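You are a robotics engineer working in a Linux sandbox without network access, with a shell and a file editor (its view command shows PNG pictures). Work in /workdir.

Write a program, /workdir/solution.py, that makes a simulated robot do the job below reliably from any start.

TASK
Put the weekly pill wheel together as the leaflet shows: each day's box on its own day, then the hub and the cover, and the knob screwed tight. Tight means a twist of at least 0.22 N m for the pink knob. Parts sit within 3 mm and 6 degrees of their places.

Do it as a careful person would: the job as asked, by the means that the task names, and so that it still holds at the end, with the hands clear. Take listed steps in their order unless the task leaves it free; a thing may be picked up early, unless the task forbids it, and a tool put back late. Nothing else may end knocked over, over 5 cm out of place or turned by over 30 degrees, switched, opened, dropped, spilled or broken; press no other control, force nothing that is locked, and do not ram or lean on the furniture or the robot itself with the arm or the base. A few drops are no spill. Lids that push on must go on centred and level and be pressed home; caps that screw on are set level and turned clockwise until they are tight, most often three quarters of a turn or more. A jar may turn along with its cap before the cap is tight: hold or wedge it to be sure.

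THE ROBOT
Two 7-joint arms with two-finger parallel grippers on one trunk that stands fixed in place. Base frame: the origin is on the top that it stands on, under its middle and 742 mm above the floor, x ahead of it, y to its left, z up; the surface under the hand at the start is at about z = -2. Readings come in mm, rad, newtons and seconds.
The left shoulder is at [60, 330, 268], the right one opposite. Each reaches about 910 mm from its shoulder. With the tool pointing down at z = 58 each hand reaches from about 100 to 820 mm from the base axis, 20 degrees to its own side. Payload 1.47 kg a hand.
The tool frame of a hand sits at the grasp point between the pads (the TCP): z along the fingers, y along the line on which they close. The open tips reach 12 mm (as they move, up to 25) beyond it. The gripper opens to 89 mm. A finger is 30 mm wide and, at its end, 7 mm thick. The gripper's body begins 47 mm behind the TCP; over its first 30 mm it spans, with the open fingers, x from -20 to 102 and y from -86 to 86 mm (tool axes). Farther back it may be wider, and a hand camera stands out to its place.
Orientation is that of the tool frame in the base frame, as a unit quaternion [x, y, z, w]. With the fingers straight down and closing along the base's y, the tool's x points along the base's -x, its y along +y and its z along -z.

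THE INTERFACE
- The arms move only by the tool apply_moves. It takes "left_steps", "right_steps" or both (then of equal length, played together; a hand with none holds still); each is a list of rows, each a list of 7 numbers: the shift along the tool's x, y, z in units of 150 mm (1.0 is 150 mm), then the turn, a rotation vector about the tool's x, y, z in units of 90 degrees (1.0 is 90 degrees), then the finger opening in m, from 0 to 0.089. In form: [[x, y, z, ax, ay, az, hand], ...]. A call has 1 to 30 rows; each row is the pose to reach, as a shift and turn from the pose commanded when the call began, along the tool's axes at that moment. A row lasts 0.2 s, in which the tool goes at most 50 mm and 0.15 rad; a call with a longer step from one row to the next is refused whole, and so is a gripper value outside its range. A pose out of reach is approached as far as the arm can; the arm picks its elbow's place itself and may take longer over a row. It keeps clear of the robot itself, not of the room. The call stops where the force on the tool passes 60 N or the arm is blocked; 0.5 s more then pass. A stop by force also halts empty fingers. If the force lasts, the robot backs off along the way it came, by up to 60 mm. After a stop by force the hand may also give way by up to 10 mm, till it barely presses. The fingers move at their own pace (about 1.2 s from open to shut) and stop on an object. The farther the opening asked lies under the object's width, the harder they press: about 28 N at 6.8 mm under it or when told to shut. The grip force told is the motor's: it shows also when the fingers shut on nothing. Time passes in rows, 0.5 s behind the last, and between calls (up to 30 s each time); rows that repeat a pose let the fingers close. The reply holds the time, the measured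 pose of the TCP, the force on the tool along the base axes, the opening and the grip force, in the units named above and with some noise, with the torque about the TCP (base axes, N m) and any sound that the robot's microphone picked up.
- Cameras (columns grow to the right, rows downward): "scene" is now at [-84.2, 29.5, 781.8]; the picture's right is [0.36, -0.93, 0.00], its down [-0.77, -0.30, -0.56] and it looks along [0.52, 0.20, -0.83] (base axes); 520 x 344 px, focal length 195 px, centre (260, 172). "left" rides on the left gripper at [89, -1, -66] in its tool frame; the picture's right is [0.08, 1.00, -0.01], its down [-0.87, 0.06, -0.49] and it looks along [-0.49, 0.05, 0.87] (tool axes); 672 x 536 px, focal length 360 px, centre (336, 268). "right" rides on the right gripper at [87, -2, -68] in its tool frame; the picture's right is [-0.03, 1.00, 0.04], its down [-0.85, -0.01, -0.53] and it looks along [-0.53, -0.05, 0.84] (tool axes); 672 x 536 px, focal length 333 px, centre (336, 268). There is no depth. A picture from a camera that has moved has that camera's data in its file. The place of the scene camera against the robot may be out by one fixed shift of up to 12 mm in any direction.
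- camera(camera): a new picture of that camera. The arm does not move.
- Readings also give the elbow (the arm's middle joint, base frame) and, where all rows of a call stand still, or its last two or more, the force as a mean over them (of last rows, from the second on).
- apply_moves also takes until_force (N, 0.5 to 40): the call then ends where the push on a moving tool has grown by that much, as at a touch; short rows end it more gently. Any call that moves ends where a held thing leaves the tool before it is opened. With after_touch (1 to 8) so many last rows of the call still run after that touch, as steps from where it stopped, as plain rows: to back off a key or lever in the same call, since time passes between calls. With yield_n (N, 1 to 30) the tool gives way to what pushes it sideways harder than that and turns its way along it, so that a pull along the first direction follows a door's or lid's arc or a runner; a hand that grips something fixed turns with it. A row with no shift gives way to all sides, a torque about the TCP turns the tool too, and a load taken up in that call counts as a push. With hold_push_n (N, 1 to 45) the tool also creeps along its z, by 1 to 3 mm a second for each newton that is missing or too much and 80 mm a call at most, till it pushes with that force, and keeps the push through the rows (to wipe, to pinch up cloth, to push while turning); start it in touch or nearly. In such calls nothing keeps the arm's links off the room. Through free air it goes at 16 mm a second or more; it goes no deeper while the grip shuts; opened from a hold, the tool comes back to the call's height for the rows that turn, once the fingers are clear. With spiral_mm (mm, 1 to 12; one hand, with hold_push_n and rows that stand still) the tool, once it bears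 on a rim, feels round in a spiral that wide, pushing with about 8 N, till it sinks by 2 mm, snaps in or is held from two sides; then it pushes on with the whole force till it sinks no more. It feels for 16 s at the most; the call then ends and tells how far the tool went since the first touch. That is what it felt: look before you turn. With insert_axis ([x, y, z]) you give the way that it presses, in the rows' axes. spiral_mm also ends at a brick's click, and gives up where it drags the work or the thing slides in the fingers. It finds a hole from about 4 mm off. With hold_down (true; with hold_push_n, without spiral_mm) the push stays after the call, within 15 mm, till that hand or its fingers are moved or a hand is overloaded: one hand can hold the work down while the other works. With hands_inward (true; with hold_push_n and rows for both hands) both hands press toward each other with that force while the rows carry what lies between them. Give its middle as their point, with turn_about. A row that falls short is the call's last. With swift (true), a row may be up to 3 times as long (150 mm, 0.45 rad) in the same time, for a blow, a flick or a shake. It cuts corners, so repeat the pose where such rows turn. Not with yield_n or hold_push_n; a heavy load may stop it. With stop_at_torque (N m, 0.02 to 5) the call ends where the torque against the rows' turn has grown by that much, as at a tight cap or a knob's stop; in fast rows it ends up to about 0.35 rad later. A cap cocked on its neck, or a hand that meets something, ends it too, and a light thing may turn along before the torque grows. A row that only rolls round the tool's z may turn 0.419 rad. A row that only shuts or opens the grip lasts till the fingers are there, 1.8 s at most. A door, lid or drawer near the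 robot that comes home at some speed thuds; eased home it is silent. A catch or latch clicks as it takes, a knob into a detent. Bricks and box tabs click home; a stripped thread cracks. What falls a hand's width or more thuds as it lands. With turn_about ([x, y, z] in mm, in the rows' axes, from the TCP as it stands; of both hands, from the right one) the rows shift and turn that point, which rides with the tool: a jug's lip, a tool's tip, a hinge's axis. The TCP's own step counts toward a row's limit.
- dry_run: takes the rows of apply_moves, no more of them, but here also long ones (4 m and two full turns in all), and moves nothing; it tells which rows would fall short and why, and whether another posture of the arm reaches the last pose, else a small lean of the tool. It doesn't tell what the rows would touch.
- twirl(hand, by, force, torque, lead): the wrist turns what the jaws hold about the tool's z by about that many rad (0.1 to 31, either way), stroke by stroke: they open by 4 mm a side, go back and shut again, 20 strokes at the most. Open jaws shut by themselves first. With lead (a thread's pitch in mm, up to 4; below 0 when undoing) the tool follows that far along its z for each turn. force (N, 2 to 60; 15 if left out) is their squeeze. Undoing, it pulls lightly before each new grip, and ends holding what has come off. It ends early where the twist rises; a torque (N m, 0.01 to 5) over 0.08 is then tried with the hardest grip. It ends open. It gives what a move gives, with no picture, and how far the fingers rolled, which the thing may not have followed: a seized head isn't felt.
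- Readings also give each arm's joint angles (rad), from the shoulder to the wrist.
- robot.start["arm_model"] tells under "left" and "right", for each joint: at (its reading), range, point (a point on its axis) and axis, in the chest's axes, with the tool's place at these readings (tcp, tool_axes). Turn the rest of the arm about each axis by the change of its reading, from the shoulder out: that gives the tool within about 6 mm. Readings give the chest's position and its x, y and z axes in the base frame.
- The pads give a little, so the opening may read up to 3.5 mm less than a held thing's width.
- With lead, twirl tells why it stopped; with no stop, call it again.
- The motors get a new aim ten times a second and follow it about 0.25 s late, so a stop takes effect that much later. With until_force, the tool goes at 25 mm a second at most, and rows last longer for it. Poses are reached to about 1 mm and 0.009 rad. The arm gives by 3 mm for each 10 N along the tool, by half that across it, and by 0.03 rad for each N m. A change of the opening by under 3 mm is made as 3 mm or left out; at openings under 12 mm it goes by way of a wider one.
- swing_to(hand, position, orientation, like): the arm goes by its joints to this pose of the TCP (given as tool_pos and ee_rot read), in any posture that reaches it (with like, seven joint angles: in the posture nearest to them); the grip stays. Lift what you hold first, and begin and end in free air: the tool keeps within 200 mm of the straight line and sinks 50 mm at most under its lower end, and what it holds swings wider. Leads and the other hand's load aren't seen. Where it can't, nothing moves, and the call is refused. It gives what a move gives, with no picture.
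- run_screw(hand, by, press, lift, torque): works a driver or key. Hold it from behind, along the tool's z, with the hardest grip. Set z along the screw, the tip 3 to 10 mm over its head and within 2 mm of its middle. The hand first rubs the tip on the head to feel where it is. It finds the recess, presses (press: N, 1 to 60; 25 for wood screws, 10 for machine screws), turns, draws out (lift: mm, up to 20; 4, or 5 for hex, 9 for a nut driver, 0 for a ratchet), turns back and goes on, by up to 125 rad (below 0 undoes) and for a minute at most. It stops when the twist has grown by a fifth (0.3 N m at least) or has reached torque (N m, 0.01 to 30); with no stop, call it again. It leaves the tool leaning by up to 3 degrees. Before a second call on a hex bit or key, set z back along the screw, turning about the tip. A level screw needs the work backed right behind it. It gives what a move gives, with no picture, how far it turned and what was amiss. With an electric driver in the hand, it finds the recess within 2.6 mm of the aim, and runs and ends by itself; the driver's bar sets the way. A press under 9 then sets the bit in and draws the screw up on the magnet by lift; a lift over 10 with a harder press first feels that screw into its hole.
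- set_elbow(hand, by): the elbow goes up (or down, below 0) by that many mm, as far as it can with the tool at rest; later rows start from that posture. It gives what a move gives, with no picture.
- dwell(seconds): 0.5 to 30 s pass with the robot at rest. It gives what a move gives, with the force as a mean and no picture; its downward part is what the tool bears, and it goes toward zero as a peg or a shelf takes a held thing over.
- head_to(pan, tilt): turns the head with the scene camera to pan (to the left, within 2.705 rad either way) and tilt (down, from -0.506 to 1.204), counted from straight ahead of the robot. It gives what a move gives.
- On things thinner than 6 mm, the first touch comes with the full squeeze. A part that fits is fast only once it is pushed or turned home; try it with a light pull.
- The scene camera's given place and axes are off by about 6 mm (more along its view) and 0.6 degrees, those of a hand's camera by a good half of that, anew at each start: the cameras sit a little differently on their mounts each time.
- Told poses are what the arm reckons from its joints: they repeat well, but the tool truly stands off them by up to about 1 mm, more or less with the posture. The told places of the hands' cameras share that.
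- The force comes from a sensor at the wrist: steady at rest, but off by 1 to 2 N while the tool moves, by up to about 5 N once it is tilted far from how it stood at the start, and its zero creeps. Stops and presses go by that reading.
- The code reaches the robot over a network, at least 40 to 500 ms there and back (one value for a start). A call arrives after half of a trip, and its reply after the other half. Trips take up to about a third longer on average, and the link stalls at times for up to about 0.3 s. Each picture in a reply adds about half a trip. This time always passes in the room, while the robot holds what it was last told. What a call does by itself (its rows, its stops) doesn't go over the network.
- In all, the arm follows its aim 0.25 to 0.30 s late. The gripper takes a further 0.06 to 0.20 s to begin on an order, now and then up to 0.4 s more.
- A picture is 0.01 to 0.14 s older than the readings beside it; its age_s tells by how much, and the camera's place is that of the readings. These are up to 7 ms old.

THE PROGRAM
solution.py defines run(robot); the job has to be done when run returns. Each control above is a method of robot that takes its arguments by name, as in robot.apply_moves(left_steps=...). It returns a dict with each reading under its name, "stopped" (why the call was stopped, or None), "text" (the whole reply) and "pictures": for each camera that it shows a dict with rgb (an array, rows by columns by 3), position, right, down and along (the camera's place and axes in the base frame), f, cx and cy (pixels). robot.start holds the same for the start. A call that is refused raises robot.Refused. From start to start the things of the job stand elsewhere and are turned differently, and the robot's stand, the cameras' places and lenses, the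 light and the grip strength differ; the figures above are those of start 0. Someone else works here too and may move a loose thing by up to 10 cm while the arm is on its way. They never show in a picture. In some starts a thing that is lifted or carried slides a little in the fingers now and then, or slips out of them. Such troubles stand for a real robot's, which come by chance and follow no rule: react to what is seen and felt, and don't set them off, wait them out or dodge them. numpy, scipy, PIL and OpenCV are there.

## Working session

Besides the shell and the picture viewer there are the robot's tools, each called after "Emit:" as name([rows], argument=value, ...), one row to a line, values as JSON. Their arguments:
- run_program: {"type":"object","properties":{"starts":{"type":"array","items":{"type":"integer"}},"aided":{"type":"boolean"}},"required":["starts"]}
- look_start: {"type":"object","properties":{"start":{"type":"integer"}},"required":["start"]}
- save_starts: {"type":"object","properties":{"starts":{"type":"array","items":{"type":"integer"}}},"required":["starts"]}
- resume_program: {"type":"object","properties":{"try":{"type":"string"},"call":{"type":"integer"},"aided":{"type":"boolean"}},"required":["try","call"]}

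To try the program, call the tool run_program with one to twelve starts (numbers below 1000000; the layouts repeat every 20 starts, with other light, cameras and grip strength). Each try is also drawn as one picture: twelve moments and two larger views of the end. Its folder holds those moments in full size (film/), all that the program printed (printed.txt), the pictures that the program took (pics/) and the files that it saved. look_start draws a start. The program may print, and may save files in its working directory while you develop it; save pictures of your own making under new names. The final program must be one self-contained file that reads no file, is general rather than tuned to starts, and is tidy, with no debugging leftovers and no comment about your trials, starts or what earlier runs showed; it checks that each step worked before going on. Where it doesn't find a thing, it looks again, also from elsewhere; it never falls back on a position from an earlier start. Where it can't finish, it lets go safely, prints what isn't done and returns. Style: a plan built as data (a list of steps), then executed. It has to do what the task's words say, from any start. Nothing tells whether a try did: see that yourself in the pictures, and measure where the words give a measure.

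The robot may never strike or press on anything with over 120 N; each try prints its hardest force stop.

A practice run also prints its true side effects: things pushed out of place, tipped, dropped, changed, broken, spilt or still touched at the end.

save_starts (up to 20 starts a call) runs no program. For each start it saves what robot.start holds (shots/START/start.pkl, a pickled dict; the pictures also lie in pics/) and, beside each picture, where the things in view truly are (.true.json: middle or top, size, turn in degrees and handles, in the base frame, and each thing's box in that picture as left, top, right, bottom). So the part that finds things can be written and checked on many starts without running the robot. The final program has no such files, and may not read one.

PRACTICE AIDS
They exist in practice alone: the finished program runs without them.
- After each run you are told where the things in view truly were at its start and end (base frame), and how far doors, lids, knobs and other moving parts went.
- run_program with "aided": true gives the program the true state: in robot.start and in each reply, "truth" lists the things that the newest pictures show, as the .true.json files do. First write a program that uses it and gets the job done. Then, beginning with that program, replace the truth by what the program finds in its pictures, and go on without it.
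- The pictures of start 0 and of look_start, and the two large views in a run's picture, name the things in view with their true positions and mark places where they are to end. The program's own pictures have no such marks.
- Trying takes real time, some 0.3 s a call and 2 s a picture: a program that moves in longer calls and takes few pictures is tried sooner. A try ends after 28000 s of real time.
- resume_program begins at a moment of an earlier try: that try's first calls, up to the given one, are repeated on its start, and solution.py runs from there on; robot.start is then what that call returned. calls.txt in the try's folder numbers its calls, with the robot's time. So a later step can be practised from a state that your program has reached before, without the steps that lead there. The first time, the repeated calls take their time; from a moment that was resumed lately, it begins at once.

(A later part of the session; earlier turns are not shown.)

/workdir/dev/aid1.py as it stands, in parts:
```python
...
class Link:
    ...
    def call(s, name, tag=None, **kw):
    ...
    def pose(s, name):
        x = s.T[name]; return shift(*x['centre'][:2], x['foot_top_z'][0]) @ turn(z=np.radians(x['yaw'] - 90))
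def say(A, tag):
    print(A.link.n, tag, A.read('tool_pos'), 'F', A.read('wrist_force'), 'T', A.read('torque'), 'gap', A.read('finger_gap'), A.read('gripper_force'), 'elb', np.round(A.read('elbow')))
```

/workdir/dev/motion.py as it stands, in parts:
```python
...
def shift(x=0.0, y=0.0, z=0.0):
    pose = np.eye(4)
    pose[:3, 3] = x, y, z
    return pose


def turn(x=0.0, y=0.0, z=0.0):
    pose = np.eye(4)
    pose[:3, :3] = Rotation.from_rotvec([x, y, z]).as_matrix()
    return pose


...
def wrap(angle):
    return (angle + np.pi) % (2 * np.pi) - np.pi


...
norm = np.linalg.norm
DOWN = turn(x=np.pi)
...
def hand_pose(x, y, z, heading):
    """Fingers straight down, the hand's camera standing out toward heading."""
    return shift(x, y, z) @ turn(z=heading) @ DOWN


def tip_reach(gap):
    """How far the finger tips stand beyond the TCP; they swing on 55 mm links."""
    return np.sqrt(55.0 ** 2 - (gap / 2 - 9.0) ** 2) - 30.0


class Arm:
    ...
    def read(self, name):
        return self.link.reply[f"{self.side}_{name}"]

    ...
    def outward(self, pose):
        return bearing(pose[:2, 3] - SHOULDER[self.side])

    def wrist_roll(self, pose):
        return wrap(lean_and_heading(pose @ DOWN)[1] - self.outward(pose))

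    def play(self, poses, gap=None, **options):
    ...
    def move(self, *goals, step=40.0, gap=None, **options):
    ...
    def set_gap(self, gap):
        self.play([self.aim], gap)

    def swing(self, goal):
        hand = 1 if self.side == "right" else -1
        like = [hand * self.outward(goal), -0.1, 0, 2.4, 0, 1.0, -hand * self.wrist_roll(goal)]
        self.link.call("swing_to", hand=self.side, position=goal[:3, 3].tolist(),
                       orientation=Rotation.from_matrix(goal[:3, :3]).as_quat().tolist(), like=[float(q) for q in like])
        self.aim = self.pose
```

Emit:
resume_program(try="020_start36", call=241, aided=true)

```text
start 36: the program ran to its end; ended at 436 s after 25 calls; force stops 0; side effects: pw knob is still touched; picture: runs/022_start36/film.png
truly, at the start (base frame, mm): pill wheel dish middle [303.0, 67.0, 20.0], turned -134.0 degrees; red day box middle [464.0, 233.0, 8.0], turned -147.0 degrees; orange day box middle [291.0, 219.0, 8.0], turned 87.0 degrees; yellow day box middle [360.0, 342.0, 8.0], turned 122.0 degrees; green day box middle [309.0, 308.0, 8.0], turned -106.0 degrees; teal day box middle [434.0, 350.0, 8.0], turned 84.0 degrees; blue day box middle [360.0, 237.0, 8.0], turned -176.0 degrees; purple day box middle [357.0, 410.0, 8.0], turned -105.0 degrees; gray hub middle [294.0, -309.0, 9.0], turned 124.0 degrees; clear cover middle [337.0, -180.0, 6.0], turned 4.0 degrees; pink knob middle [389.0, -323.0, 5.0], turned 134.0 degrees; pill wheel leaflet middle [623.0, 59.0, 124.0], turned -87.0 degrees; cover tray middle [341.0, -209.0, -3.0], turned -86.0 degrees; day box tray middle [370.0, 328.0, -3.0], turned -89.0 degrees; blue pajama top middle [324.0, 601.0, 21.0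], its own corners (two of the hem, then the upper outer ends) [[348.0, 612.0, 4.0], [325.0, 620.0, -7.0], [258.0, 685.0, -7.0], [357.0, 503.0, 7.0]], the middle of its top edge [274.0, 580.0, -7.0], 22% lying open
truly, at the end (base frame, mm): pill wheel dish middle [305.0, 69.0, 20.0], turned 42.0 degrees; red day box middle [338.0, 34.0, 9.0], turned 42.0 degrees; orange day box middle [298.0, 22.0, 9.0], turned -10.0 degrees; yellow day box middle [264.0, 46.0, 9.0], turned -61.0 degrees; green day box middle [262.0, 87.0, 9.0], turned -112.0 degrees; teal day box middle [292.0, 115.0, 9.0], turned -164.0 degrees; blue day box middle [333.0, 109.0, 9.0], turned 145.0 degrees; purple day box middle [353.0, 73.0, 9.0], turned 93.0 degrees; gray hub middle [305.0, 69.0, 9.0], turned -14.0 degrees; clear cover middle [305.0, 70.0, 27.0], turned -146.0 degrees; pink knob middle [305.0, 69.0, 47.0], turned 27.0 degrees; day box tray middle [372.0, 325.0, -3.0], turned -89.0 degrees; cover tray middle [341.0, -206.0, -3.0], turned -86.0 degrees; pill wheel leaflet middle [623.0, 59.0, 124.0], turned -87.0 degrees; blue pajama top middle [324.0, 601.0, 21.0], its own corners (two of the hem, then the upper outer ends) [[348.0, 612.0, 4.0], [325.0, 620.0, -7.0], [258.0, 685.0, -7.0], [357.0, 503.0, 7.0]], the middle of its top edge [274.0, 580.0, -7.0], 22% lying open
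regrip [304.8, 68.6, 68.5] -108.5 F [-0.6, 0.3, 0.5] Tz 0.0 27.5 L [1.1, 0.2, -0.2] [54.0, 69.0] [305.0, 69.0]
6 over [305.0, 230.8, 142.4] F [0.8, 0.3, -0.1] T [-0.04, 0.13, -0.02] gap 30.0 0.0 elb [-87. 338. 527.]
7 near [304.8, 173.0, 43.0] F [0.4, 0.7, -0.1] T [-0.05, 0.09, 0.0] gap 30.0 0.1 elb [ 44. 324. 565.]
8 low [306.0, 170.1, 29.8] F [0.8, 0.5, 0.7] T [-0.01, 0.15, 0.0] gap 30.0 0.1 elb [ 65. 316. 565.]
10 touch [305.5, 169.7, 29.8] F [0.5, 0.2, 0.3] T [-0.03, 0.11, -0.01] gap 29.5 0.0 elb [ 65. 316. 565.]
push [304.8, 68.6, 68.5] -108.5 F [-0.6, 0.3, 0.9] Tz 0.01 27.5 L [0.5, 0.1, -0.2] [54.0, 69.0] [305.0, 69.0]
push [304.8, 68.6, 68.5] -108.5 F [-0.5, 0.2, 0.4] Tz 0.03 28.1 L [0.9, 0.4, 0.0] [54.0, 69.0] [305.0, 69.0]
push [304.8, 68.6, 68.5] -108.5 F [-0.7, 0.1, 0.5] Tz 0.0 28.2 L [1.0, 0.2, -0.2] [54.0, 69.0] [305.0, 69.0]
push [304.8, 68.6, 68.5] -108.5 F [-0.5, 0.3, 0.4] Tz 0.03 27.9 L [0.9, 0.3, -0.2] [54.0, 69.0] [305.0, 69.0]
push [304.8, 68.6, 68.5] -108.5 F [-0.7, 0.3, 0.4] Tz -0.01 28.1 L [0.8, 0.3, -0.3] [54.0, 69.0] [305.0, 69.0]
push [304.8, 68.6, 68.5] -108.5 F [-0.7, 0.3, 0.5] Tz 0.01 28.2 L [0.8, 0.6, -0.1] [54.0, 69.0] [305.0, 69.0]
tight [304.8, 68.6, 68.5] -111.7 F [-0.4, 0.7, 0.1] Tz -0.02 27.5 L [0.7, 0.4, -0.1] [51.0, 66.0] [305.0, 69.0]
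tight [304.8, 68.7, 68.5] -115.2 F [0.0, 0.8, 0.1] Tz 0.01 27.7 L [0.7, 0.4, -0.2] [48.0, 62.0] [305.0, 69.0]
tight [304.7, 68.7, 68.5] -118.7 F [-0.1, 0.9, 0.2] Tz 0.02 27.6 L [0.8, 0.4, 0.0] [44.0, 59.0] [305.0, 69.0]
tight [304.7, 68.8, 68.5] -122.2 F [0.1, 0.6, 0.0] Tz 0.01 28.5 L [0.8, 0.4, -0.1] [40.0, 55.0] [305.0, 69.0]
tight [304.7, 68.9, 68.5] -125.6 F [-0.2, 0.5, 0.3] Tz 0.03 27.8 L [0.7, 0.3, -0.1] [37.0, 52.0] [305.0, 69.0]
tight [304.7, 68.9, 68.5] -129.2 F [-0.3, 0.9, 0.2] Tz 0.01 28.3 L [0.9, 0.5, 0.0] [34.0, 48.0] [305.0, 69.0]
tight [304.7, 69.0, 68.5] -132.4 F [-0.7, 0.6, 0.1] Tz 0.01 27.4 L [0.8, 0.6, -0.1] [30.0, 45.0] [305.0, 69.0]
tight [304.7, 69.1, 68.5] -136.1 F [-0.6, 0.3, -0.2] Tz 0.0 27.4 L [0.9, 0.7, -0.2] [27.0, 42.0] [305.0, 69.0]
```

```bash
cd /workdir; cat runs/022_start36/printed.txt | cut -c1-220 | head -12
```

```text
regrip [304.8, 68.6, 68.5] -108.5 F [-0.6, 0.3, 0.5] Tz 0.0 27.5 L [1.1, 0.2, -0.2] [54.0, 69.0] [305.0, 69.0]
6 over [305.0, 230.8, 142.4] F [0.8, 0.3, -0.1] T [-0.04, 0.13, -0.02] gap 30.0 0.0 elb [-87. 338. 527.]
7 near [304.8, 173.0, 43.0] F [0.4, 0.7, -0.1] T [-0.05, 0.09, 0.0] gap 30.0 0.1 elb [ 44. 324. 565.]
8 low [306.0, 170.1, 29.8] F [0.8, 0.5, 0.7] T [-0.01, 0.15, 0.0] gap 30.0 0.1 elb [ 65. 316. 565.]
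10 touch [305.5, 169.7, 29.8] F [0.5, 0.2, 0.3] T [-0.03, 0.11, -0.01] gap 29.5 0.0 elb [ 65. 316. 565.]
push [304.8, 68.6, 68.5] -108.5 F [-0.6, 0.3, 0.9] Tz 0.01 27.5 L [0.5, 0.1, -0.2] [54.0, 69.0] [305.0, 69.0]
push [304.8, 68.6, 68.5] -108.5 F [-0.5, 0.2, 0.4] Tz 0.03 28.1 L [0.9, 0.4, 0.0] [54.0, 69.0] [305.0, 69.0]
push [304.8, 68.6, 68.5] -108.5 F [-0.7, 0.1, 0.5] Tz 0.0 28.2 L [1.0, 0.2, -0.2] [54.0, 69.0] [305.0, 69.0]
push [304.8, 68.6, 68.5] -108.5 F [-0.5, 0.3, 0.4] Tz 0.03 27.9 L [0.9, 0.3, -0.2] [54.0, 69.0] [305.0, 69.0]
push [304.8, 68.6, 68.5] -108.5 F [-0.7, 0.3, 0.4] Tz -0.01 28.1 L [0.8, 0.3, -0.3] [54.0, 69.0] [305.0, 69.0]
push [304.8, 68.6, 68.5] -108.5 F [-0.7, 0.3, 0.5] Tz 0.01 28.2 L [0.8, 0.6, -0.1] [54.0, 69.0] [305.0, 69.0]
tight [304.8, 68.6, 68.5] -111.7 F [-0.4, 0.7, 0.1] Tz -0.02 27.5 L [0.7, 0.4, -0.1] [51.0, 66.0] [305.0, 69.0]
```

```bash
cd /workdir; cat > dev/fric.py <<'E'
def run(robot):
    K = Link(robot); L, R = Arm(K, 'left'), Arm(K, 'right')
    s = K.T['pill wheel dish']['size'][0] / 156; d = K.pose('pill wheel dish'); x, y, z = d[:3, 3]; o = R.outward(d)
    R.move(shift(z=max(0, 330 - R.aim[2, 3])) @ R.aim)
    R.swing(hand_pose(x, y, z + 140, o)); g = hand_pose(x, y, z + 45 * s + 25, o)
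    R.move(g, gap=30); R.set_gap(0)
    def rows(r, **kw): K.call('apply_moves', right_steps=[[a / 150, b / 150, c / 150, 0, 0, 0, 0] for a, b, c in r], **kw); return np.array(R.read('wrist_force'))
    f0 = rows([(0, 0, 0)] * 3); gf = R.read('gripper_force')
    rows([(0, 0, 6)] * 2)
    f1 = rows([(0, b, 0) for b in (2, 4, 6, 8, 10)]) - f0; f2 = rows([(0, -b, 0) for b in (2, 4, 6, 8, 10, 12)]) - f0
    mu = norm((f1 - f2)[:2]) / (f1[2] + f2[2] + 2)
    rows([(0, 2, 0)])
    cap = [round((rows([(0, 0, 1.5), (0, 0, 3), (0, 0, 4.5)]) - f0)[2]) for i in range(5)]
    print('RES s %.2f grip %.1f %.1f mu %.2f N %.1f cap %s' % (s, gf, R.read('gripper_force'), mu, f1[2], cap))
E
cat dev/motion.py dev/aid1.py dev/fric.py > solution.py
```

```text
(no output)
```

Emit:
run_program(starts=[36,0,1,2,3,4,5,6,7,8,9,16], aided=true)

```text
start 36: the program ran to its end; ended at 22 s after 14 calls; force stops 0; side effects: pw dish is still touched; picture: runs/023_start36/film.png
truly, at the start (base frame, mm): pill wheel dish middle [303.0, 67.0, 20.0], turned -134.0 degrees; red day box middle [464.0, 233.0, 8.0], turned -147.0 degrees; orange day box middle [291.0, 219.0, 8.0], turned 87.0 degrees; yellow day box middle [360.0, 342.0, 8.0], turned 122.0 degrees; green day box middle [309.0, 308.0, 8.0], turned -106.0 degrees; teal day box middle [434.0, 350.0, 8.0], turned 84.0 degrees; blue day box middle [360.0, 237.0, 8.0], turned -176.0 degrees; purple day box middle [357.0, 410.0, 8.0], turned -105.0 degrees; gray hub middle [294.0, -309.0, 9.0], turned 124.0 degrees; clear cover middle [337.0, -180.0, 6.0], turned 4.0 degrees; pink knob middle [389.0, -323.0, 5.0], turned 134.0 degrees; pill wheel leaflet middle [623.0, 59.0, 124.0], turned -87.0 degrees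; cover tray middle [341.0, -209.0, -3.0], turned -86.0 degrees; day box tray middle [370.0, 328.0, -3.0], turned -89.0 degrees; blue pajama top middle [324.0, 601.0, 21.0], its own corners (two of the hem, then the upper outer ends) [[348.0, 612.0, 4.0], [325.0, 620.0, -7.0], [258.0, 685.0, -7.0], [357.0, 503.0, 7.0]], the middle of its top edge [274.0, 580.0, -7.0], 22% lying open
truly, at the end (base frame, mm): pill wheel dish middle [307.0, 74.0, 20.0], turned -134.0 degrees; red day box middle [464.0, 233.0, 8.0], turned -147.0 degrees; orange day box middle [291.0, 219.0, 8.0], turned 87.0 degrees; yellow day box middle [360.0, 342.0, 8.0], turned 122.0 degrees; green day box middle [309.0, 308.0, 8.0], turned -106.0 degrees; teal day box middle [434.0, 350.0, 8.0], turned 84.0 degrees; blue day box middle [360.0, 237.0, 8.0], turned -176.0 degrees; purple day box middle [357.0, 410.0, 8.0], turned -105.0 degrees; gray hub middle [294.0, -309.0, 9.0], turned 124.0 degrees; clear cover middle [337.0, -180.0, 6.0], turned 4.0 degrees; pink knob middle [389.0, -323.0, 5.0], turned 134.0 degrees; day box tray middle [370.0, 328.0, -3.0], turned -89.0 degrees; cover tray middle [341.0, -209.0, -3.0], turned -86.0 degrees; pill wheel leaflet middle [623.0, 59.0, 124.0], turned -87.0 degrees; blue pajama top middle [324.0, 601.0, 21.0], its own corners (two of the hem, then the upper outer ends) [[348.0, 612.0, 4.0], [325.0, 620.0, -7.0], [258.0, 685.0, -7.0], [357.0, 503.0, 7.0]], the middle of its top edge [274.0, 580.0, -7.0], 22% lying open
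RES s 0.93 grip 27.6 27.9 mu 0.18 N 9.5 cap [18, 26, 32, 40, 44]

start 0: the program ran to its end; ended at 23 s after 14 calls; force stops 0; side effects: none; picture: runs/023_start0/film.png
truly, at the start (base frame, mm): pill wheel dish middle [255.0, 46.0, 30.0], turned -91.0 degrees; red day box middle [330.0, 207.0, 17.0], turned 87.0 degrees; orange day box middle [311.0, 299.0, 17.0], turned -120.0 degrees; yellow day box middle [328.0, 398.0, 17.0], turned -176.0 degrees; green day box middle [400.0, 290.0, 17.0], turned 131.0 degrees; teal day box middle [402.0, 229.0, 17.0], turned 16.0 degrees; blue day box middle [249.0, 185.0, 17.0], turned -122.0 degrees; purple day box middle [248.0, 347.0, 17.0], turned -94.0 degrees; gray hub middle [264.0, -285.0, 17.0], turned 76.0 degrees; clear cover middle [356.0, -175.0, 14.0], turned 21.0 degrees; pink knob middle [352.0, -305.0, 13.0], turned 150.0 degrees; pill wheel leaflet middle [571.0, 63.0, 131.0], turned -87.0 degrees; cover tray middle [344.0, -201.0, 3.0], turned -103.0 degrees; day box tray middle [320.0, 297.0, 4.0], turned -89.0 degrees; blue pajama top middle [287.0, 577.0, 28.0], its own corners (two of the hem, then the upper outer ends) [[311.0, 588.0, 10.0], [289.0, 596.0, -1.0], [223.0, 662.0, -1.0], [319.0, 479.0, 14.0]], the middle of its top edge [237.0, 557.0, 0.0], 22% lying open
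truly, at the end (base frame, mm): pill wheel dish middle [168.0, 46.0, 30.0], turned -90.0 degrees; red day box middle [330.0, 207.0, 17.0], turned 87.0 degrees; orange day box middle [311.0, 299.0, 17.0], turned -120.0 degrees; yellow day box middle [328.0, 398.0, 17.0], turned -176.0 degrees; green day box middle [400.0, 290.0, 17.0], turned 131.0 degrees; teal day box middle [402.0, 229.0, 17.0], turned 16.0 degrees; blue day box middle [249.0, 185.0, 17.0], turned -122.0 degrees; purple day box middle [248.0, 347.0, 17.0], turned -94.0 degrees; gray hub middle [264.0, -285.0, 17.0], turned 76.0 degrees; clear cover middle [356.0, -175.0, 14.0], turned 21.0 degrees; pink knob middle [352.0, -305.0, 13.0], turned 150.0 degrees; day box tray middle [320.0, 297.0, 4.0], turned -89.0 degrees; cover tray middle [344.0, -201.0, 3.0], turned -103.0 degrees; pill wheel leaflet middle [571.0, 63.0, 131.0], turned -87.0 degrees; blue pajama top middle [287.0, 577.0, 28.0], its own corners (two of the hem, then the upper outer ends) [[311.0, 588.0, 10.0], [289.0, 596.0, -1.0], [223.0, 662.0, -1.0], [319.0, 479.0, 14.0]], the middle of its top edge [237.0, 557.0, 0.0], 22% lying open
RES s 1.08 grip 23.0 23.2 mu 0.04 N 0.1 cap [0, 0, 0, 0, 0]

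start 1: the program ran to its end; ended at 21 s after 14 calls; force stops 0; side effects: pw dish is still touched; picture: runs/023_start1/film.png
truly, at the start (base frame, mm): pill wheel dish middle [348.0, 60.0, 24.0], turned -76.0 degrees; red day box middle [303.0, 244.0, 11.0], turned -158.0 degrees; orange day box middle [311.0, 317.0, 11.0], turned -141.0 degrees; yellow day box middle [239.0, 323.0, 11.0], turned 78.0 degrees; green day box middle [295.0, 408.0, 11.0], turned 176.0 degrees; teal day box middle [368.0, 345.0, 11.0], turned -63.0 degrees; blue day box middle [369.0, 223.0, 11.0], turned -172.0 degrees; purple day box middle [238.0, 231.0, 11.0], turned -113.0 degrees; gray hub middle [262.0, -314.0, 12.0], turned 157.0 degrees; clear cover middle [297.0, -165.0, 8.0], turned 154.0 degrees; pink knob middle [338.0, -306.0, 8.0], turned 102.0 degrees; pill wheel leaflet middle [585.0, -8.0, 126.0], turned -84.0 degrees; cover tray middle [302.0, -196.0, -1.0], turned -83.0 degrees; day box tray middle [300.0, 317.0, -1.0], turned -91.0 degrees
truly, at the end (base frame, mm): pill wheel dish middle [352.0, 65.0, 24.0], turned -75.0 degrees; red day box middle [303.0, 244.0, 11.0], turned -158.0 degrees; orange day box middle [311.0, 317.0, 11.0], turned -141.0 degrees; yellow day box middle [239.0, 323.0, 11.0], turned 78.0 degrees; green day box middle [295.0, 408.0, 11.0], turned 176.0 degrees; teal day box middle [368.0, 345.0, 11.0], turned -63.0 degrees; blue day box middle [369.0, 223.0, 11.0], turned -172.0 degrees; purple day box middle [238.0, 231.0, 11.0], turned -113.0 degrees; gray hub middle [262.0, -314.0, 12.0], turned 157.0 degrees; clear cover middle [297.0, -165.0, 8.0], turned 154.0 degrees; pink knob middle [338.0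, -306.0, 8.0], turned 102.0 degrees; pill wheel leaflet middle [585.0, -8.0, 126.0], turned -84.0 degrees; day box tray middle [300.0, 317.0, -1.0], turned -91.0 degrees; cover tray middle [302.0, -196.0, -1.0], turned -83.0 degrees
RES s 1.03 grip 28.1 27.5 mu 0.33 N 9.0 cap [18, 27, 31, 41, 46]

start 2: the program ran to its end; ended at 24 s after 14 calls; force stops 0; side effects: pw dish is still touched; picture: runs/023_start2/film.png
truly, at the start (base frame, mm): pill wheel dish middle [384.0, 11.0, 26.0], turned -85.0 degrees; red day box middle [259.0, 174.0, 12.0], turned 139.0 degrees; orange day box middle [322.0, 362.0, 12.0], turned -56.0 degrees; yellow day box middle [412.0, 213.0, 12.0], turned 153.0 degrees; green day box middle [340.0, 283.0, 12.0], turned 167.0 degrees; teal day box middle [255.0, 270.0, 12.0], turned 112.0 degrees; blue day box middle [401.0, 334.0, 12.0], turned -24.0 degrees; purple day box middle [341.0, 200.0, 12.0], turned -88.0 degrees; gray hub middle [258.0, -317.0, 13.0], turned -44.0 degrees; clear cover middle [360.0, -199.0, 10.0], turned 40.0 degrees; pink knob middle [386.0, -317.0, 10.0], turned -57.0 degrees; day box tray middle [337.0, 277.0, 0.0], turned -86.0 degrees; pill wheel leaflet middle [599.0, 53.0, 127.0], turned -91.0 degrees; cover tray middle [343.0, -240.0, 0.0], turned -98.0 degrees; blue pajama top middle [326.0, 550.0, 24.0], its own corners (two of the hem, then the upper outer ends) [[350.0, 560.0, 6.0], [327.0, 568.0, -4.0], [262.0, 634.0, -5.0], [358.0, 451.0, 10.0]], the middle of its top edge [276.0, 529.0, -4.0], 22% lying open
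truly, at the end (base frame, mm): pill wheel dish middle [386.0, 12.0, 26.0], turned -84.0 degrees; red day box middle [259.0, 174.0, 12.0], turned 139.0 degrees; orange day box middle [322.0, 362.0, 12.0], turned -56.0 degrees; yellow day box middle [412.0, 213.0, 12.0], turned 153.0 degrees; green day box middle [340.0, 283.0, 12.0], turned 167.0 degrees; teal day box middle [255.0, 270.0, 12.0], turned 112.0 degrees; blue day box middle [401.0, 334.0, 12.0], turned -24.0 degrees; purple day box middle [341.0, 200.0, 12.0], turned -88.0 degrees; gray hub middle [258.0, -317.0, 13.0], turned -44.0 degrees; clear cover middle [360.0, -199.0, 10.0], turned 40.0 degrees; pink knob middle [386.0, -317.0, 10.0], turned -57.0 degrees; pill wheel leaflet middle [599.0, 53.0, 127.0], turned -91.0 degrees; cover tray middle [343.0, -240.0, 0.0], turned -98.0 degrees; day box tray middle [337.0, 277.0, 0.0], turned -86.0 degrees; blue pajama top middle [326.0, 550.0, 24.0], its own corners (two of the hem, then the upper outer ends) [[350.0, 560.0, 6.0], [327.0, 568.0, -4.0], [262.0, 634.0, -5.0], [358.0, 451.0, 10.0]], the middle of its top edge [276.0, 529.0, -4.0], 22% lying open
RES s 1.04 grip 28.0 28.2 mu 0.40 N 7.6 cap [16, 19, 19, 20, 20]

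start 3: the program ran to its end; ended at 25 s after 14 calls; force stops 0; side effects: pw dish is still touched; picture: runs/023_start3/film.png
truly, at the start (base frame, mm): pill wheel dish middle [266.0, 89.0, 19.0], turned -103.0 degrees; red day box middle [324.0, 251.0, 7.0], turned 94.0 degrees; orange day box middle [420.0, 356.0, 7.0], turned 101.0 degrees; yellow day box middle [346.0, 439.0, 7.0], turned 81.0 degrees; green day box middle [258.0, 277.0, 7.0], turned -30.0 degrees; teal day box middle [423.0, 271.0, 7.0], turned 88.0 degrees; blue day box middle [344.0, 353.0, 7.0], turned -85.0 degrees; purple day box middle [254.0, 362.0, 7.0], turned -41.0 degrees; gray hub middle [246.0, -317.0, 8.0], turned 62.0 degrees; clear cover middle [274.0, -174.0, 5.0], turned -31.0 degrees; pink knob middle [314.0, -300.0, 5.0], turned -167.0 degrees; pill wheel leaflet middle [570.0, 79.0, 124.0], turned -95.0 degrees; day box tray middle [342.0, 341.0, -4.0], turned -94.0 degrees; cover tray middle [282.0, -209.0, -3.0], turned -85.0 degrees; blue pajama top middle [332.0, 632.0, 21.0], its own corners (two of the hem, then the upper outer ends) [[357.0, 640.0, 3.0], [335.0, 650.0, -8.0], [276.0, 723.0, -8.0], [354.0, 531.0, 7.0]], the middle of its top edge [280.0, 616.0, -8.0], 22% lying open
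truly, at the end (base frame, mm): pill wheel dish middle [268.0, 94.0, 19.0], turned -103.0 degrees; red day box middle [324.0, 251.0, 7.0], turned 94.0 degrees; orange day box middle [420.0, 356.0, 7.0], turned 101.0 degrees; yellow day box middle [346.0, 439.0, 7.0], turned 81.0 degrees; green day box middle [258.0, 277.0, 7.0], turned -30.0 degrees; teal day box middle [423.0, 271.0, 7.0], turned 88.0 degrees; blue day box middle [344.0, 353.0, 7.0], turned -85.0 degrees; purple day box middle [254.0, 362.0, 7.0], turned -41.0 degrees; gray hub middle [246.0, -317.0, 8.0], turned 62.0 degrees; clear cover middle [274.0, -174.0, 5.0], turned -31.0 degrees; pink knob middle [314.0, -300.0, 5.0], turned -167.0 degrees; day box tray middle [342.0, 341.0, -4.0], turned -94.0 degrees; pill wheel leaflet middle [570.0, 79.0, 124.0], turned -95.0 degrees; cover tray middle [282.0, -209.0, -3.0], turned -85.0 degrees; blue pajama top middle [332.0, 632.0, 21.0], its own corners (two of the hem, then the upper outer ends) [[357.0, 640.0, 3.0], [335.0, 650.0, -8.0], [276.0, 723.0, -8.0], [354.0, 531.0, 7.0]], the middle of its top edge [280.0, 616.0, -8.0], 22% lying open
RES s 0.92 grip 27.8 27.9 mu 0.23 N 8.2 cap [17, 25, 30, 31, 32]

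start 4: the program ran to its end; ended at 23 s after 14 calls; force stops 0; side effects: pw dish is still touched; picture: runs/023_start4/film.png
truly, at the start (base frame, mm): pill wheel dish middle [265.0, 75.0, 28.0], turned -122.0 degrees; red day box middle [301.0, 415.0, 14.0], turned 101.0 degrees; orange day box middle [305.0, 349.0, 14.0], turned -10.0 degrees; yellow day box middle [296.0, 252.0, 14.0], turned -112.0 degrees; green day box middle [235.0, 356.0, 14.0], turned 173.0 degrees; teal day box middle [218.0, 277.0, 14.0], turned 173.0 degrees; blue day box middle [361.0, 263.0, 14.0], turned 45.0 degrees; purple day box middle [393.0, 331.0, 14.0], turned -173.0 degrees; gray hub middle [192.0, -358.0, 15.0], turned 177.0 degrees; clear cover middle [253.0, -219.0, 12.0], turned -34.0 degrees; pink knob middle [306.0, -352.0, 11.0], turned 74.0 degrees; pill wheel leaflet middle [547.0, 18.0, 128.0], turned -96.0 degrees; day box tray middle [297.0, 342.0, 1.0], turned -100.0 degrees; cover tray middle [251.0, -261.0, 1.0], turned -93.0 degrees; blue pajama top middle [320.0, 586.0, 25.0], its own corners (two of the hem, then the upper outer ends) [[345.0, 593.0, 7.0], [323.0, 604.0, -3.0], [266.0, 677.0, -4.0], [340.0, 484.0, 11.0]], the middle of its top edge [267.0, 571.0, -3.0], 22% lying open
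truly, at the end (base frame, mm): pill wheel dish middle [267.0, 77.0, 28.0], turned -123.0 degrees; red day box middle [301.0, 415.0, 14.0], turned 101.0 degrees; orange day box middle [305.0, 349.0, 14.0], turned -10.0 degrees; yellow day box middle [296.0, 252.0, 14.0], turned -112.0 degrees; green day box middle [235.0, 356.0, 14.0], turned 173.0 degrees; teal day box middle [218.0, 277.0, 14.0], turned 173.0 degrees; blue day box middle [361.0, 263.0, 14.0], turned 45.0 degrees; purple day box middle [393.0, 331.0, 14.0], turned -173.0 degrees; gray hub middle [192.0, -358.0, 15.0], turned 177.0 degrees; clear cover middle [253.0, -219.0, 12.0], turned -34.0 degrees; pink knob middle [306.0, -352.0, 11.0], turned 74.0 degrees; day box tray middle [297.0, 342.0, 1.0], turned -100.0 degrees; pill wheel leaflet middle [547.0, 18.0, 128.0], turned -96.0 degrees; cover tray middle [251.0, -261.0, 1.0], turned -93.0 degrees; blue pajama top middle [320.0, 586.0, 25.0], its own corners (two of the hem, then the upper outer ends) [[345.0, 593.0, 7.0], [323.0, 604.0, -3.0], [266.0, 677.0, -4.0], [340.0, 484.0, 11.0]], the middle of its top edge [267.0, 571.0, -3.0], 22% lying open
RES s 1.07 grip 27.5 27.6 mu 0.35 N 8.2 cap [18, 28, 28, 29, 30]

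start 5: the program ran to its end; ended at 23 s after 14 calls; force stops 0; side effects: pw dish is still touched; picture: runs/023_start5/film.png
truly, at the start (base frame, mm): pill wheel dish middle [312.0, 27.0, 27.0], turned -111.0 degrees; red day box middle [341.0, 293.0, 15.0], turned 171.0 degrees; orange day box middle [247.0, 308.0, 15.0], turned -88.0 degrees; yellow day box middle [343.0, 203.0, 15.0], turned 174.0 degrees; green day box middle [268.0, 212.0, 15.0], turned 116.0 degrees; teal day box middle [403.0, 188.0, 15.0], turned 120.0 degrees; blue day box middle [429.0, 286.0, 15.0], turned -15.0 degrees; purple day box middle [330.0, 395.0, 15.0], turned 180.0 degrees; gray hub middle [339.0, -352.0, 15.0], turned 117.0 degrees; clear cover middle [384.0, -259.0, 12.0], turned 89.0 degrees; pink knob middle [452.0, -357.0, 11.0], turned 179.0 degrees; pill wheel leaflet middle [612.0, 110.0, 130.0], turned -81.0 degrees; day box tray middle [339.0, 295.0, 3.0], turned -89.0 degrees; cover tray middle [388.0, -275.0, 2.0], turned -88.0 degrees
truly, at the end (base frame, mm): pill wheel dish middle [316.0, 33.0, 27.0], turned -112.0 degrees; red day box middle [341.0, 293.0, 15.0], turned 171.0 degrees; orange day box middle [247.0, 308.0, 15.0], turned -88.0 degrees; yellow day box middle [343.0, 203.0, 15.0], turned 174.0 degrees; green day box middle [268.0, 212.0, 15.0], turned 116.0 degrees; teal day box middle [403.0, 188.0, 15.0], turned 120.0 degrees; blue day box middle [429.0, 286.0, 15.0], turned -15.0 degrees; purple day box middle [330.0, 395.0, 15.0], turned 180.0 degrees; gray hub middle [339.0, -352.0, 15.0], turned 117.0 degrees; clear cover middle [384.0, -259.0, 12.0], turned 89.0 degrees; pink knob middle [452.0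, -357.0, 11.0], turned 179.0 degrees; pill wheel leaflet middle [612.0, 110.0, 130.0], turned -81.0 degrees; day box tray middle [339.0, 295.0, 3.0], turned -89.0 degrees; cover tray middle [388.0, -275.0, 2.0], turned -88.0 degrees
RES s 1.00 grip 28.0 28.3 mu 0.17 N 9.1 cap [17, 24, 28, 28, 28]

start 6: the program ran to its end; ended at 20 s after 14 calls; force stops 0; side effects: pw dish is still touched; picture: runs/023_start6/film.png
truly, at the start (base frame, mm): pill wheel dish middle [261.0, -19.0, 25.0], turned -16.0 degrees; red day box middle [308.0, 155.0, 12.0], turned 74.0 degrees; orange day box middle [379.0, 226.0, 12.0], turned 35.0 degrees; yellow day box middle [232.0, 246.0, 12.0], turned 68.0 degrees; green day box middle [397.0, 127.0, 12.0], turned -119.0 degrees; teal day box middle [235.0, 131.0, 12.0], turned 160.0 degrees; blue day box middle [305.0, 219.0, 12.0], turned 23.0 degrees; purple day box middle [325.0, 318.0, 12.0], turned -135.0 degrees; gray hub middle [204.0, -383.0, 13.0], turned 30.0 degrees; clear cover middle [288.0, -254.0, 10.0], turned 41.0 degrees; pink knob middle [305.0, -368.0, 10.0], turned -62.0 degrees; pill wheel leaflet middle [541.0, -19.0, 127.0], turned -95.0 degrees; day box tray middle [311.0, 230.0, 0.0], turned -92.0 degrees; cover tray middle [281.0, -292.0, 0.0], turned -90.0 degrees
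truly, at the end (base frame, mm): pill wheel dish middle [264.0, -15.0, 25.0], turned -18.0 degrees; red day box middle [308.0, 155.0, 12.0], turned 74.0 degrees; orange day box middle [379.0, 226.0, 12.0], turned 35.0 degrees; yellow day box middle [232.0, 246.0, 12.0], turned 68.0 degrees; green day box middle [397.0, 127.0, 12.0], turned -119.0 degrees; teal day box middle [235.0, 131.0, 12.0], turned 160.0 degrees; blue day box middle [305.0, 219.0, 12.0], turned 23.0 degrees; purple day box middle [325.0, 318.0, 12.0], turned -135.0 degrees; gray hub middle [204.0, -383.0, 13.0], turned 30.0 degrees; clear cover middle [288.0, -254.0, 10.0], turned 41.0 degrees; pink knob middle [305.0, -368.0, 10.0], turned -62.0 degrees; pill wheel leaflet middle [541.0, -19.0, 127.0], turned -95.0 degrees; day box tray middle [311.0, 230.0, 0.0], turned -92.0 degrees; cover tray middle [281.0, -292.0, 0.0], turned -90.0 degrees
RES s 1.02 grip 27.7 27.8 mu 0.15 N 11.2 cap [20, 26, 27, 27, 27]

start 7: the program ran to its end; ended at 25 s after 14 calls; force stops 0; side effects: pw dish is still touched; picture: runs/023_start7/film.png
truly, at the start (base frame, mm): pill wheel dish middle [399.0, 81.0, 21.0], turned 106.0 degrees; red day box middle [261.0, 394.0, 8.0], turned -166.0 degrees; orange day box middle [373.0, 315.0, 8.0], turned -88.0 degrees; yellow day box middle [199.0, 317.0, 8.0], turned -103.0 degrees; green day box middle [291.0, 312.0, 8.0], turned 169.0 degrees; teal day box middle [219.0, 245.0, 8.0], turned 27.0 degrees; blue day box middle [300.0, 230.0, 8.0], turned 96.0 degrees; purple day box middle [359.0, 244.0, 8.0], turned -64.0 degrees; gray hub middle [311.0, -342.0, 9.0], turned 117.0 degrees; clear cover middle [341.0, -200.0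, 6.0], turned -43.0 degrees; pink knob middle [423.0, -292.0, 5.0], turned -143.0 degrees; day box tray middle [287.0, 321.0, -4.0], turned -80.0 degrees; pill wheel leaflet middle [602.0, 89.0, 123.0], turned -82.0 degrees; cover tray middle [350.0, -228.0, -4.0], turned -81.0 degrees; blue pajama top middle [259.0, 600.0, 20.0], its own corners (two of the hem, then the upper outer ends) [[282.0, 612.0, 2.0], [259.0, 618.0, -8.0], [187.0, 678.0, -9.0], [300.0, 505.0, 6.0]], the middle of its top edge [211.0, 574.0, -8.0], 22% lying open
truly, at the end (base frame, mm): pill wheel dish middle [400.0, 83.0, 21.0], turned 106.0 degrees; red day box middle [261.0, 394.0, 8.0], turned -166.0 degrees; orange day box middle [373.0, 315.0, 8.0], turned -88.0 degrees; yellow day box middle [199.0, 317.0, 8.0], turned -103.0 degrees; green day box middle [291.0, 312.0, 8.0], turned 169.0 degrees; teal day box middle [219.0, 245.0, 8.0], turned 27.0 degrees; blue day box middle [300.0, 230.0, 8.0], turned 96.0 degrees; purple day box middle [359.0, 244.0, 8.0], turned -64.0 degrees; gray hub middle [311.0, -342.0, 9.0], turned 117.0 degrees; clear cover middle [341.0, -200.0, 6.0], turned -43.0 degrees; pink knob middle [423.0, -292.0, 5.0], turned -143.0 degrees; pill wheel leaflet middle [602.0, 89.0, 123.0], turned -82.0 degrees; day box tray middle [287.0, 321.0, -4.0], turned -80.0 degrees; cover tray middle [350.0, -228.0, -4.0], turned -81.0 degrees; blue pajama top middle [259.0, 600.0, 20.0], its own corners (two of the hem, then the upper outer ends) [[282.0, 612.0, 2.0], [259.0, 618.0, -8.0], [187.0, 678.0, -9.0], [300.0, 505.0, 6.0]], the middle of its top edge [211.0, 574.0, -8.0], 22% lying open
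RES s 1.03 grip 28.3 27.9 mu 0.23 N 7.3 cap [15, 18, 18, 19, 19]

start 8: the program ran to its end; ended at 25 s after 14 calls; force stops 0; side effects: pw dish is still touched; picture: runs/023_start8/film.png
truly, at the start (base frame, mm): pill wheel dish middle [307.0, 131.0, 19.0], turned 82.0 degrees; red day box middle [440.0, 312.0, 7.0], turned 101.0 degrees; orange day box middle [271.0, 385.0, 7.0], turned 79.0 degrees; yellow day box middle [349.0, 299.0, 7.0], turned 94.0 degrees; green day box middle [443.0, 387.0, 7.0], turned -104.0 degrees; teal day box middle [360.0, 447.0, 7.0], turned 121.0 degrees; blue day box middle [351.0, 391.0, 7.0], turned -40.0 degrees; purple day box middle [285.0, 270.0, 7.0], turned -105.0 degrees; gray hub middle [330.0, -240.0, 8.0], turned 69.0 degrees; clear cover middle [396.0, -97.0, 5.0], turned 89.0 degrees; pink knob middle [436.0, -246.0, 5.0], turned 143.0 degrees; pill wheel leaflet middle [616.0, 120.0, 123.0], turned -84.0 degrees; day box tray middle [352.0, 379.0, -4.0], turned -84.0 degrees; cover tray middle [384.0, -145.0, -4.0], turned -91.0 degrees; blue pajama top middle [291.0, 659.0, 20.0], its own corners (two of the hem, then the upper outer ends) [[315.0, 671.0, 2.0], [292.0, 678.0, -8.0], [223.0, 741.0, -9.0], [328.0, 563.0, 6.0]], the middle of its top edge [242.0, 636.0, -8.0], 22% lying open
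truly, at the end (base frame, mm): pill wheel dish middle [309.0, 136.0, 19.0], turned 81.0 degrees; red day box middle [440.0, 312.0, 7.0], turned 101.0 degrees; orange day box middle [271.0, 385.0, 7.0], turned 79.0 degrees; yellow day box middle [349.0, 299.0, 7.0], turned 94.0 degrees; green day box middle [443.0, 387.0, 7.0], turned -104.0 degrees; teal day box middle [360.0, 447.0, 7.0], turned 121.0 degrees; blue day box middle [351.0, 391.0, 7.0], turned -40.0 degrees; purple day box middle [285.0, 270.0, 7.0], turned -105.0 degrees; gray hub middle [330.0, -240.0, 8.0], turned 69.0 degrees; clear cover middle [396.0, -97.0, 5.0], turned 89.0 degrees; pink knob middle [436.0, -246.0, 5.0], turned 143.0 degrees; day box tray middle [352.0, 379.0, -4.0], turned -84.0 degrees; cover tray middle [384.0, -145.0, -4.0], turned -91.0 degrees; pill wheel leaflet middle [616.0, 120.0, 123.0], turned -84.0 degrees; blue pajama top middle [291.0, 659.0, 20.0], its own corners (two of the hem, then the upper outer ends) [[315.0, 671.0, 2.0], [292.0, 678.0, -8.0], [223.0, 741.0, -9.0], [328.0, 563.0, 6.0]], the middle of its top edge [242.0, 636.0, -8.0], 22% lying open
RES s 0.96 grip 27.8 28.2 mu 0.20 N 8.2 cap [15, 20, 22, 23, 23]

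start 9: the program ran to its end; ended at 26 s after 14 calls; force stops 0; side effects: pw dish is still touched; picture: runs/023_start9/film.png
truly, at the start (base frame, mm): pill wheel dish middle [382.0, 19.0, 25.0], turned 95.0 degrees; red day box middle [331.0, 352.0, 13.0], turned 139.0 degrees; orange day box middle [397.0, 213.0, 13.0], turned 67.0 degrees; yellow day box middle [401.0, 276.0, 13.0], turned 117.0 degrees; green day box middle [337.0, 275.0, 13.0], turned -175.0 degrees; teal day box middle [259.0, 214.0, 13.0], turned -176.0 degrees; blue day box middle [239.0, 303.0, 13.0], turned -86.0 degrees; purple day box middle [331.0, 204.0, 13.0], turned -109.0 degrees; gray hub middle [367.0, -333.0, 13.0], turned 40.0 degrees; clear cover middle [385.0, -205.0, 10.0], turned -54.0 degrees; pink knob middle [432.0, -313.0, 10.0], turned -100.0 degrees; pill wheel leaflet middle [586.0, 139.0, 128.0], turned -88.0 degrees; cover tray middle [386.0, -227.0, 1.0], turned -84.0 degrees; day box tray middle [328.0, 291.0, 1.0], turned -88.0 degrees
truly, at the end (base frame, mm): pill wheel dish middle [387.0, 24.0, 25.0], turned 96.0 degrees; red day box middle [331.0, 352.0, 13.0], turned 139.0 degrees; orange day box middle [397.0, 213.0, 13.0], turned 67.0 degrees; yellow day box middle [401.0, 276.0, 13.0], turned 117.0 degrees; green day box middle [337.0, 275.0, 13.0], turned -175.0 degrees; teal day box middle [259.0, 214.0, 13.0], turned -176.0 degrees; blue day box middle [239.0, 303.0, 13.0], turned -86.0 degrees; purple day box middle [331.0, 204.0, 13.0], turned -109.0 degrees; gray hub middle [367.0, -333.0, 13.0], turned 40.0 degrees; clear cover middle [385.0, -205.0, 10.0], turned -54.0 degrees; pink knob middle [432.0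, -313.0, 10.0], turned -100.0 degrees; pill wheel leaflet middle [586.0, 139.0, 128.0], turned -88.0 degrees; cover tray middle [386.0, -227.0, 1.0], turned -84.0 degrees; day box tray middle [328.0, 291.0, 1.0], turned -88.0 degrees
RES s 1.01 grip 28.3 27.8 mu 0.17 N 9.3 cap [17, 23, 27, 27, 27]

start 16: the program ran to its end; ended at 21 s after 14 calls; force stops 0; side effects: pw dish is still touched; picture: runs/023_start16/film.png
truly, at the start (base frame, mm): pill wheel dish middle [303.0, 67.0, 20.0], turned -134.0 degrees; red day box middle [464.0, 233.0, 8.0], turned -147.0 degrees; orange day box middle [292.0, 219.0, 8.0], turned 87.0 degrees; yellow day box middle [360.0, 342.0, 8.0], turned 122.0 degrees; green day box middle [309.0, 308.0, 8.0], turned -106.0 degrees; teal day box middle [435.0, 350.0, 8.0], turned 84.0 degrees; blue day box middle [360.0, 237.0, 8.0], turned -177.0 degrees; purple day box middle [357.0, 410.0, 8.0], turned -105.0 degrees; gray hub middle [294.0, -309.0, 9.0], turned 124.0 degrees; clear cover middle [337.0, -180.0, 6.0], turned 4.0 degrees; pink knob middle [389.0, -323.0, 5.0], turned 134.0 degrees; pill wheel leaflet middle [623.0, 58.0, 124.0], turned -87.0 degrees; cover tray middle [341.0, -209.0, -3.0], turned -86.0 degrees; day box tray middle [370.0, 328.0, -3.0], turned -89.0 degrees
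truly, at the end (base frame, mm): pill wheel dish middle [303.0, 69.0, 20.0], turned -134.0 degrees; red day box middle [464.0, 233.0, 8.0], turned -147.0 degrees; orange day box middle [292.0, 219.0, 8.0], turned 87.0 degrees; yellow day box middle [360.0, 342.0, 8.0], turned 122.0 degrees; green day box middle [309.0, 308.0, 8.0], turned -106.0 degrees; teal day box middle [435.0, 350.0, 8.0], turned 84.0 degrees; blue day box middle [360.0, 237.0, 8.0], turned -177.0 degrees; purple day box middle [357.0, 410.0, 8.0], turned -105.0 degrees; gray hub middle [294.0, -309.0, 9.0], turned 124.0 degrees; clear cover middle [337.0, -180.0, 6.0], turned 4.0 degrees; pink knob middle [389.0, -323.0, 5.0], turned 134.0 degrees; day box tray middle [370.0, 328.0, -3.0], turned -89.0 degrees; cover tray middle [341.0, -209.0, -3.0], turned -86.0 degrees; pill wheel leaflet middle [623.0, 58.0, 124.0], turned -87.0 degrees
RES s 0.93 grip 27.8 27.0 mu 0.30 N 7.9 cap [17, 17, 17, 17, 16]
```

```bash
cd /workdir; cat > dev/knob5.py <<'E'
def run(robot):
    K = Link(robot); L, R = Arm(K, 'left'), Arm(K, 'right')
    def st(tag):
        print(tag, R.read('tool_pos'), round(np.degrees(R.wrist_roll(R.pose)), 1), 'F', R.read('wrist_force'), 'Tz', R.read('torque')[2], R.read('gripper_force'), 'L', L.read('wrist_force'), [K.T[n]['yaw'] for n in ('pink knob', 'pill wheel dish', 'clear cover')], K.T['pill wheel dish']['centre'][:2])
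    s = .93; d = K.pose('pill wheel dish'); x, y, _ = d[:3, 3]; z = R.pose[2, 3]; al = np.radians(90)
    R.set_gap(40); o = R.outward(R.pose); r1 = R.wrist_roll(R.pose)
    R.move(hand_pose(x, y, z, o + r1))
    R.play([hand_pose(x, y, z, o + r) for r in np.linspace(r1, wrap(al + np.radians(195) - o), 14)]); R.set_gap(0); st('regrip')
    gap = 16
    def brace(out, up):
        return shift(*d[:3, 3]) @ turn(z=al) @ shift(77 * s + out, 0, 36.5 * s + up) @ turn(y=np.radians(40)) @ shift(5, 0, tip_reach(gap)) @ DOWN
    L.set_gap(gap); L.swing(brace(70, 100)); say(L, 'over')
    L.move(brace(30, 40), brace(6, 12)); say(L, 'near'); L.move(brace(-2, -4), step=2, until_force=3); say(L, 'touch'); print(brace(0, 0)[:3, 3])
    K.call('camera', camera='scene')
    for i in range(8):
        L.move(shift(z=-3) @ L.aim); st('push')
        if L.read('wrist_force')[2] > 20: break
    for j in range(7):
        K.call('apply_moves', right_steps=[[0, 0, 0, 0, 0, .06 / (np.pi / 2), 0]] * 3); st('tight')
    for j in range(6):
        K.call('apply_moves', right_steps=[[0, 0, 0, 0, 0, -.14 / (np.pi / 2), 0]] * 3); st('loose')
    for j in range(8):
        K.call('apply_moves', right_steps=[[0, 0, 0, 0, 0, .1 / (np.pi / 2), 0]] * 3); st('tight')
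    K.call('camera', camera='left')
E
cat dev/motion.py dev/aid1.py dev/knob5.py > solution.py
```

```text
(no output)
```

Emit:
resume_program(try="020_start36", call=241, aided=true)

```text
start 36: the program ran to its end; ended at 451 s after 34 calls; force stops 0; side effects: pw cover is still touched; pw knob is still touched; picture: runs/024_start36/film.png
truly, at the start (base frame, mm): pill wheel dish middle [303.0, 67.0, 20.0], turned -134.0 degrees; red day box middle [464.0, 233.0, 8.0], turned -147.0 degrees; orange day box middle [291.0, 219.0, 8.0], turned 87.0 degrees; yellow day box middle [360.0, 342.0, 8.0], turned 122.0 degrees; green day box middle [309.0, 308.0, 8.0], turned -106.0 degrees; teal day box middle [434.0, 350.0, 8.0], turned 84.0 degrees; blue day box middle [360.0, 237.0, 8.0], turned -176.0 degrees; purple day box middle [357.0, 410.0, 8.0], turned -105.0 degrees; gray hub middle [294.0, -309.0, 9.0], turned 124.0 degrees; clear cover middle [337.0, -180.0, 6.0], turned 4.0 degrees; pink knob middle [389.0, -323.0, 5.0], turned 134.0 degrees; pill wheel leaflet middle [623.0, 59.0, 124.0], turned -87.0 degrees; cover tray middle [341.0, -209.0, -3.0], turned -86.0 degrees; day box tray middle [370.0, 328.0, -3.0], turned -89.0 degrees; blue pajama top middle [324.0, 601.0, 21.0], its own corners (two of the hem, then the upper outer ends) [[348.0, 612.0, 4.0], [325.0, 620.0, -7.0], [258.0, 685.0, -7.0], [357.0, 503.0, 7.0]], the middle of its top edge [274.0, 580.0, -7.0], 22% lying open
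truly, at the end (base frame, mm): pill wheel dish middle [304.0, 68.0, 21.0], turned 65.0 degrees; red day box middle [347.0, 48.0, 11.0], turned 65.0 degrees; orange day box middle [316.0, 21.0, 12.0], turned 14.0 degrees; yellow day box middle [275.0, 30.0, 12.0], turned -38.0 degrees; green day box middle [257.0, 67.0, 11.0], turned -89.0 degrees; teal day box middle [274.0, 104.0, 10.0], turned -141.0 degrees; blue day box middle [314.0, 114.0, 9.0], turned 167.0 degrees; purple day box middle [347.0, 89.0, 9.0], turned 116.0 degrees; gray hub middle [304.0, 67.0, 11.0], turned 7.0 degrees; clear cover middle [303.0, 68.0, 28.0], turned -125.0 degrees; pink knob middle [304.0, 69.0, 49.0], turned 33.0 degrees; day box tray middle [370.0, 328.0, -3.0], turned -89.0 degrees; cover tray middle [341.0, -206.0, -3.0], turned -86.0 degrees; pill wheel leaflet middle [623.0, 59.0, 124.0], turned -87.0 degrees; blue pajama top middle [324.0, 601.0, 21.0], its own corners (two of the hem, then the upper outer ends) [[348.0, 612.0, 4.0], [325.0, 620.0, -7.0], [258.0, 685.0, -7.0], [357.0, 503.0, 7.0]], the middle of its top edge [274.0, 580.0, -7.0], 22% lying open
F [-1.0, -2.2, 3.9] Tz 0.06 28.2 L [-2.4, 3.6, 21.4] [51.0, 67.0, -121.0] [304.0, 68.0]
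tight [304.1, 68.0, 69.0] -139.9 F [-0.7, -2.5, 3.9] Tz 0.06 28.2 L [-1.9, 3.6, 21.0] [48.0, 67.0, -121.0] [304.0, 68.0]
tight [304.0, 67.9, 69.0] -143.4 F [-1.1, -0.9, 2.9] Tz 0.07 27.7 L [-1.6, 3.4, 20.8] [44.0, 66.0, -122.0] [304.0, 68.0]
tight [303.8, 68.0, 69.1] -146.6 F [-0.9, -1.2, 2.7] Tz 0.07 27.6 L [-1.2, 3.1, 20.7] [41.0, 66.0, -122.0] [304.0, 68.0]
tight [303.7, 68.0, 69.2] -150.3 F [-1.4, -1.0, 3.2] Tz 0.07 28.1 L [-1.0, 3.0, 20.2] [37.0, 66.0, -122.0] [304.0, 68.0]
tight [303.9, 68.4, 69.7] -153.6 F [-2.6, -2.3, 4.8] Tz 0.08 27.8 L [-0.6, 3.0, 19.7] [34.0, 65.0, -123.0] [303.0, 68.0]
tight [303.6, 68.0, 69.4] -157.0 F [-1.6, -1.4, 2.9] Tz 0.09 27.8 L [-0.6, 2.7, 19.6] [31.0, 65.0, -123.0] [303.0, 68.0]
loose [304.8, 68.3, 69.3] -149.3 F [-0.8, -0.8, 2.9] Tz -0.07 28.0 L [-0.8, 3.6, 19.4] [38.0, 66.0, -122.0] [304.0, 68.0]
loose [305.0, 68.1, 69.3] -141.4 F [0.4, -1.0, 2.5] Tz -0.09 28.1 L [-0.7, 3.5, 19.3] [46.0, 67.0, -122.0] [305.0, 68.0]
loose [305.1, 67.9, 69.1] -133.5 F [0.1, -0.6, 2.4] Tz -0.07 27.9 L [-0.7, 3.4, 19.4] [54.0, 67.0, -122.0] [305.0, 68.0]
loose [305.1, 67.6, 68.9] -125.3 F [-0.1, -2.4, 3.8] Tz -0.06 27.9 L [-1.0, 3.3, 19.8] [62.0, 67.0, -122.0] [305.0, 68.0]
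loose [305.2, 67.6, 68.9] -117.4 F [0.0, -2.3, 3.8] Tz -0.04 28.1 L [-0.5, 3.2, 19.0] [70.0, 67.0, -121.0] [305.0, 68.0]
loose [305.4, 67.8, 68.9] -109.2 F [-0.1, -2.7, 3.9] Tz -0.06 28.1 L [-0.6, 3.1, 18.9] [78.0, 67.0, -121.0] [305.0, 68.0]
tight [305.2, 67.6, 68.8] -114.5 F [-0.2, -2.6, 4.0] Tz 0.06 27.7 L [-0.2, 2.9, 18.7] [73.0, 67.0, -122.0] [305.0, 68.0]
tight [305.0, 67.7, 68.9] -120.2 F [-0.2, -0.4, 2.8] Tz 0.08 27.7 L [0.1, 2.9, 18.3] [67.0, 67.0, -122.0] [305.0, 68.0]
tight [305.1, 67.9, 69.0] -125.9 F [0.0, -2.4, 3.7] Tz 0.09 27.7 L [0.3, 3.0, 18.0] [62.0, 67.0, -122.0] [305.0, 68.0]
tight [304.7, 67.7, 69.0] -131.9 F [0.0, -0.9, 2.9] Tz 0.1 28.6 L [0.6, 2.6, 17.6] [56.0, 66.0, -123.0] [304.0, 68.0]
tight [304.6, 68.0, 69.2] -137.6 F [-0.4, -2.2, 3.9] Tz 0.1 27.6 L [0.8, 2.8, 17.4] [50.0, 66.0, -123.0] [304.0, 68.0]
tight [303.8, 67.9, 69.3] -143.6 F [-1.8, -1.9, 4.6] Tz 0.09 27.3 L [2.0, 2.4, 16.1] [44.0, 65.0, -124.0] [304.0, 68.0]
tight [303.8, 68.1, 69.4] -149.2 F [-1.6, -1.2, 3.4] Tz 0.06 27.9 L [-0.2, 4.3, 18.6] [39.0, 65.0, -124.0] [304.0, 68.0]
tight [304.0, 68.8, 69.7] -154.5 F [-2.0, -0.9, 3.6] Tz 0.1 27.6 L [0.2, 4.3, 18.0] [33.0, 65.0, -125.0] [304.0, 68.0]
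```

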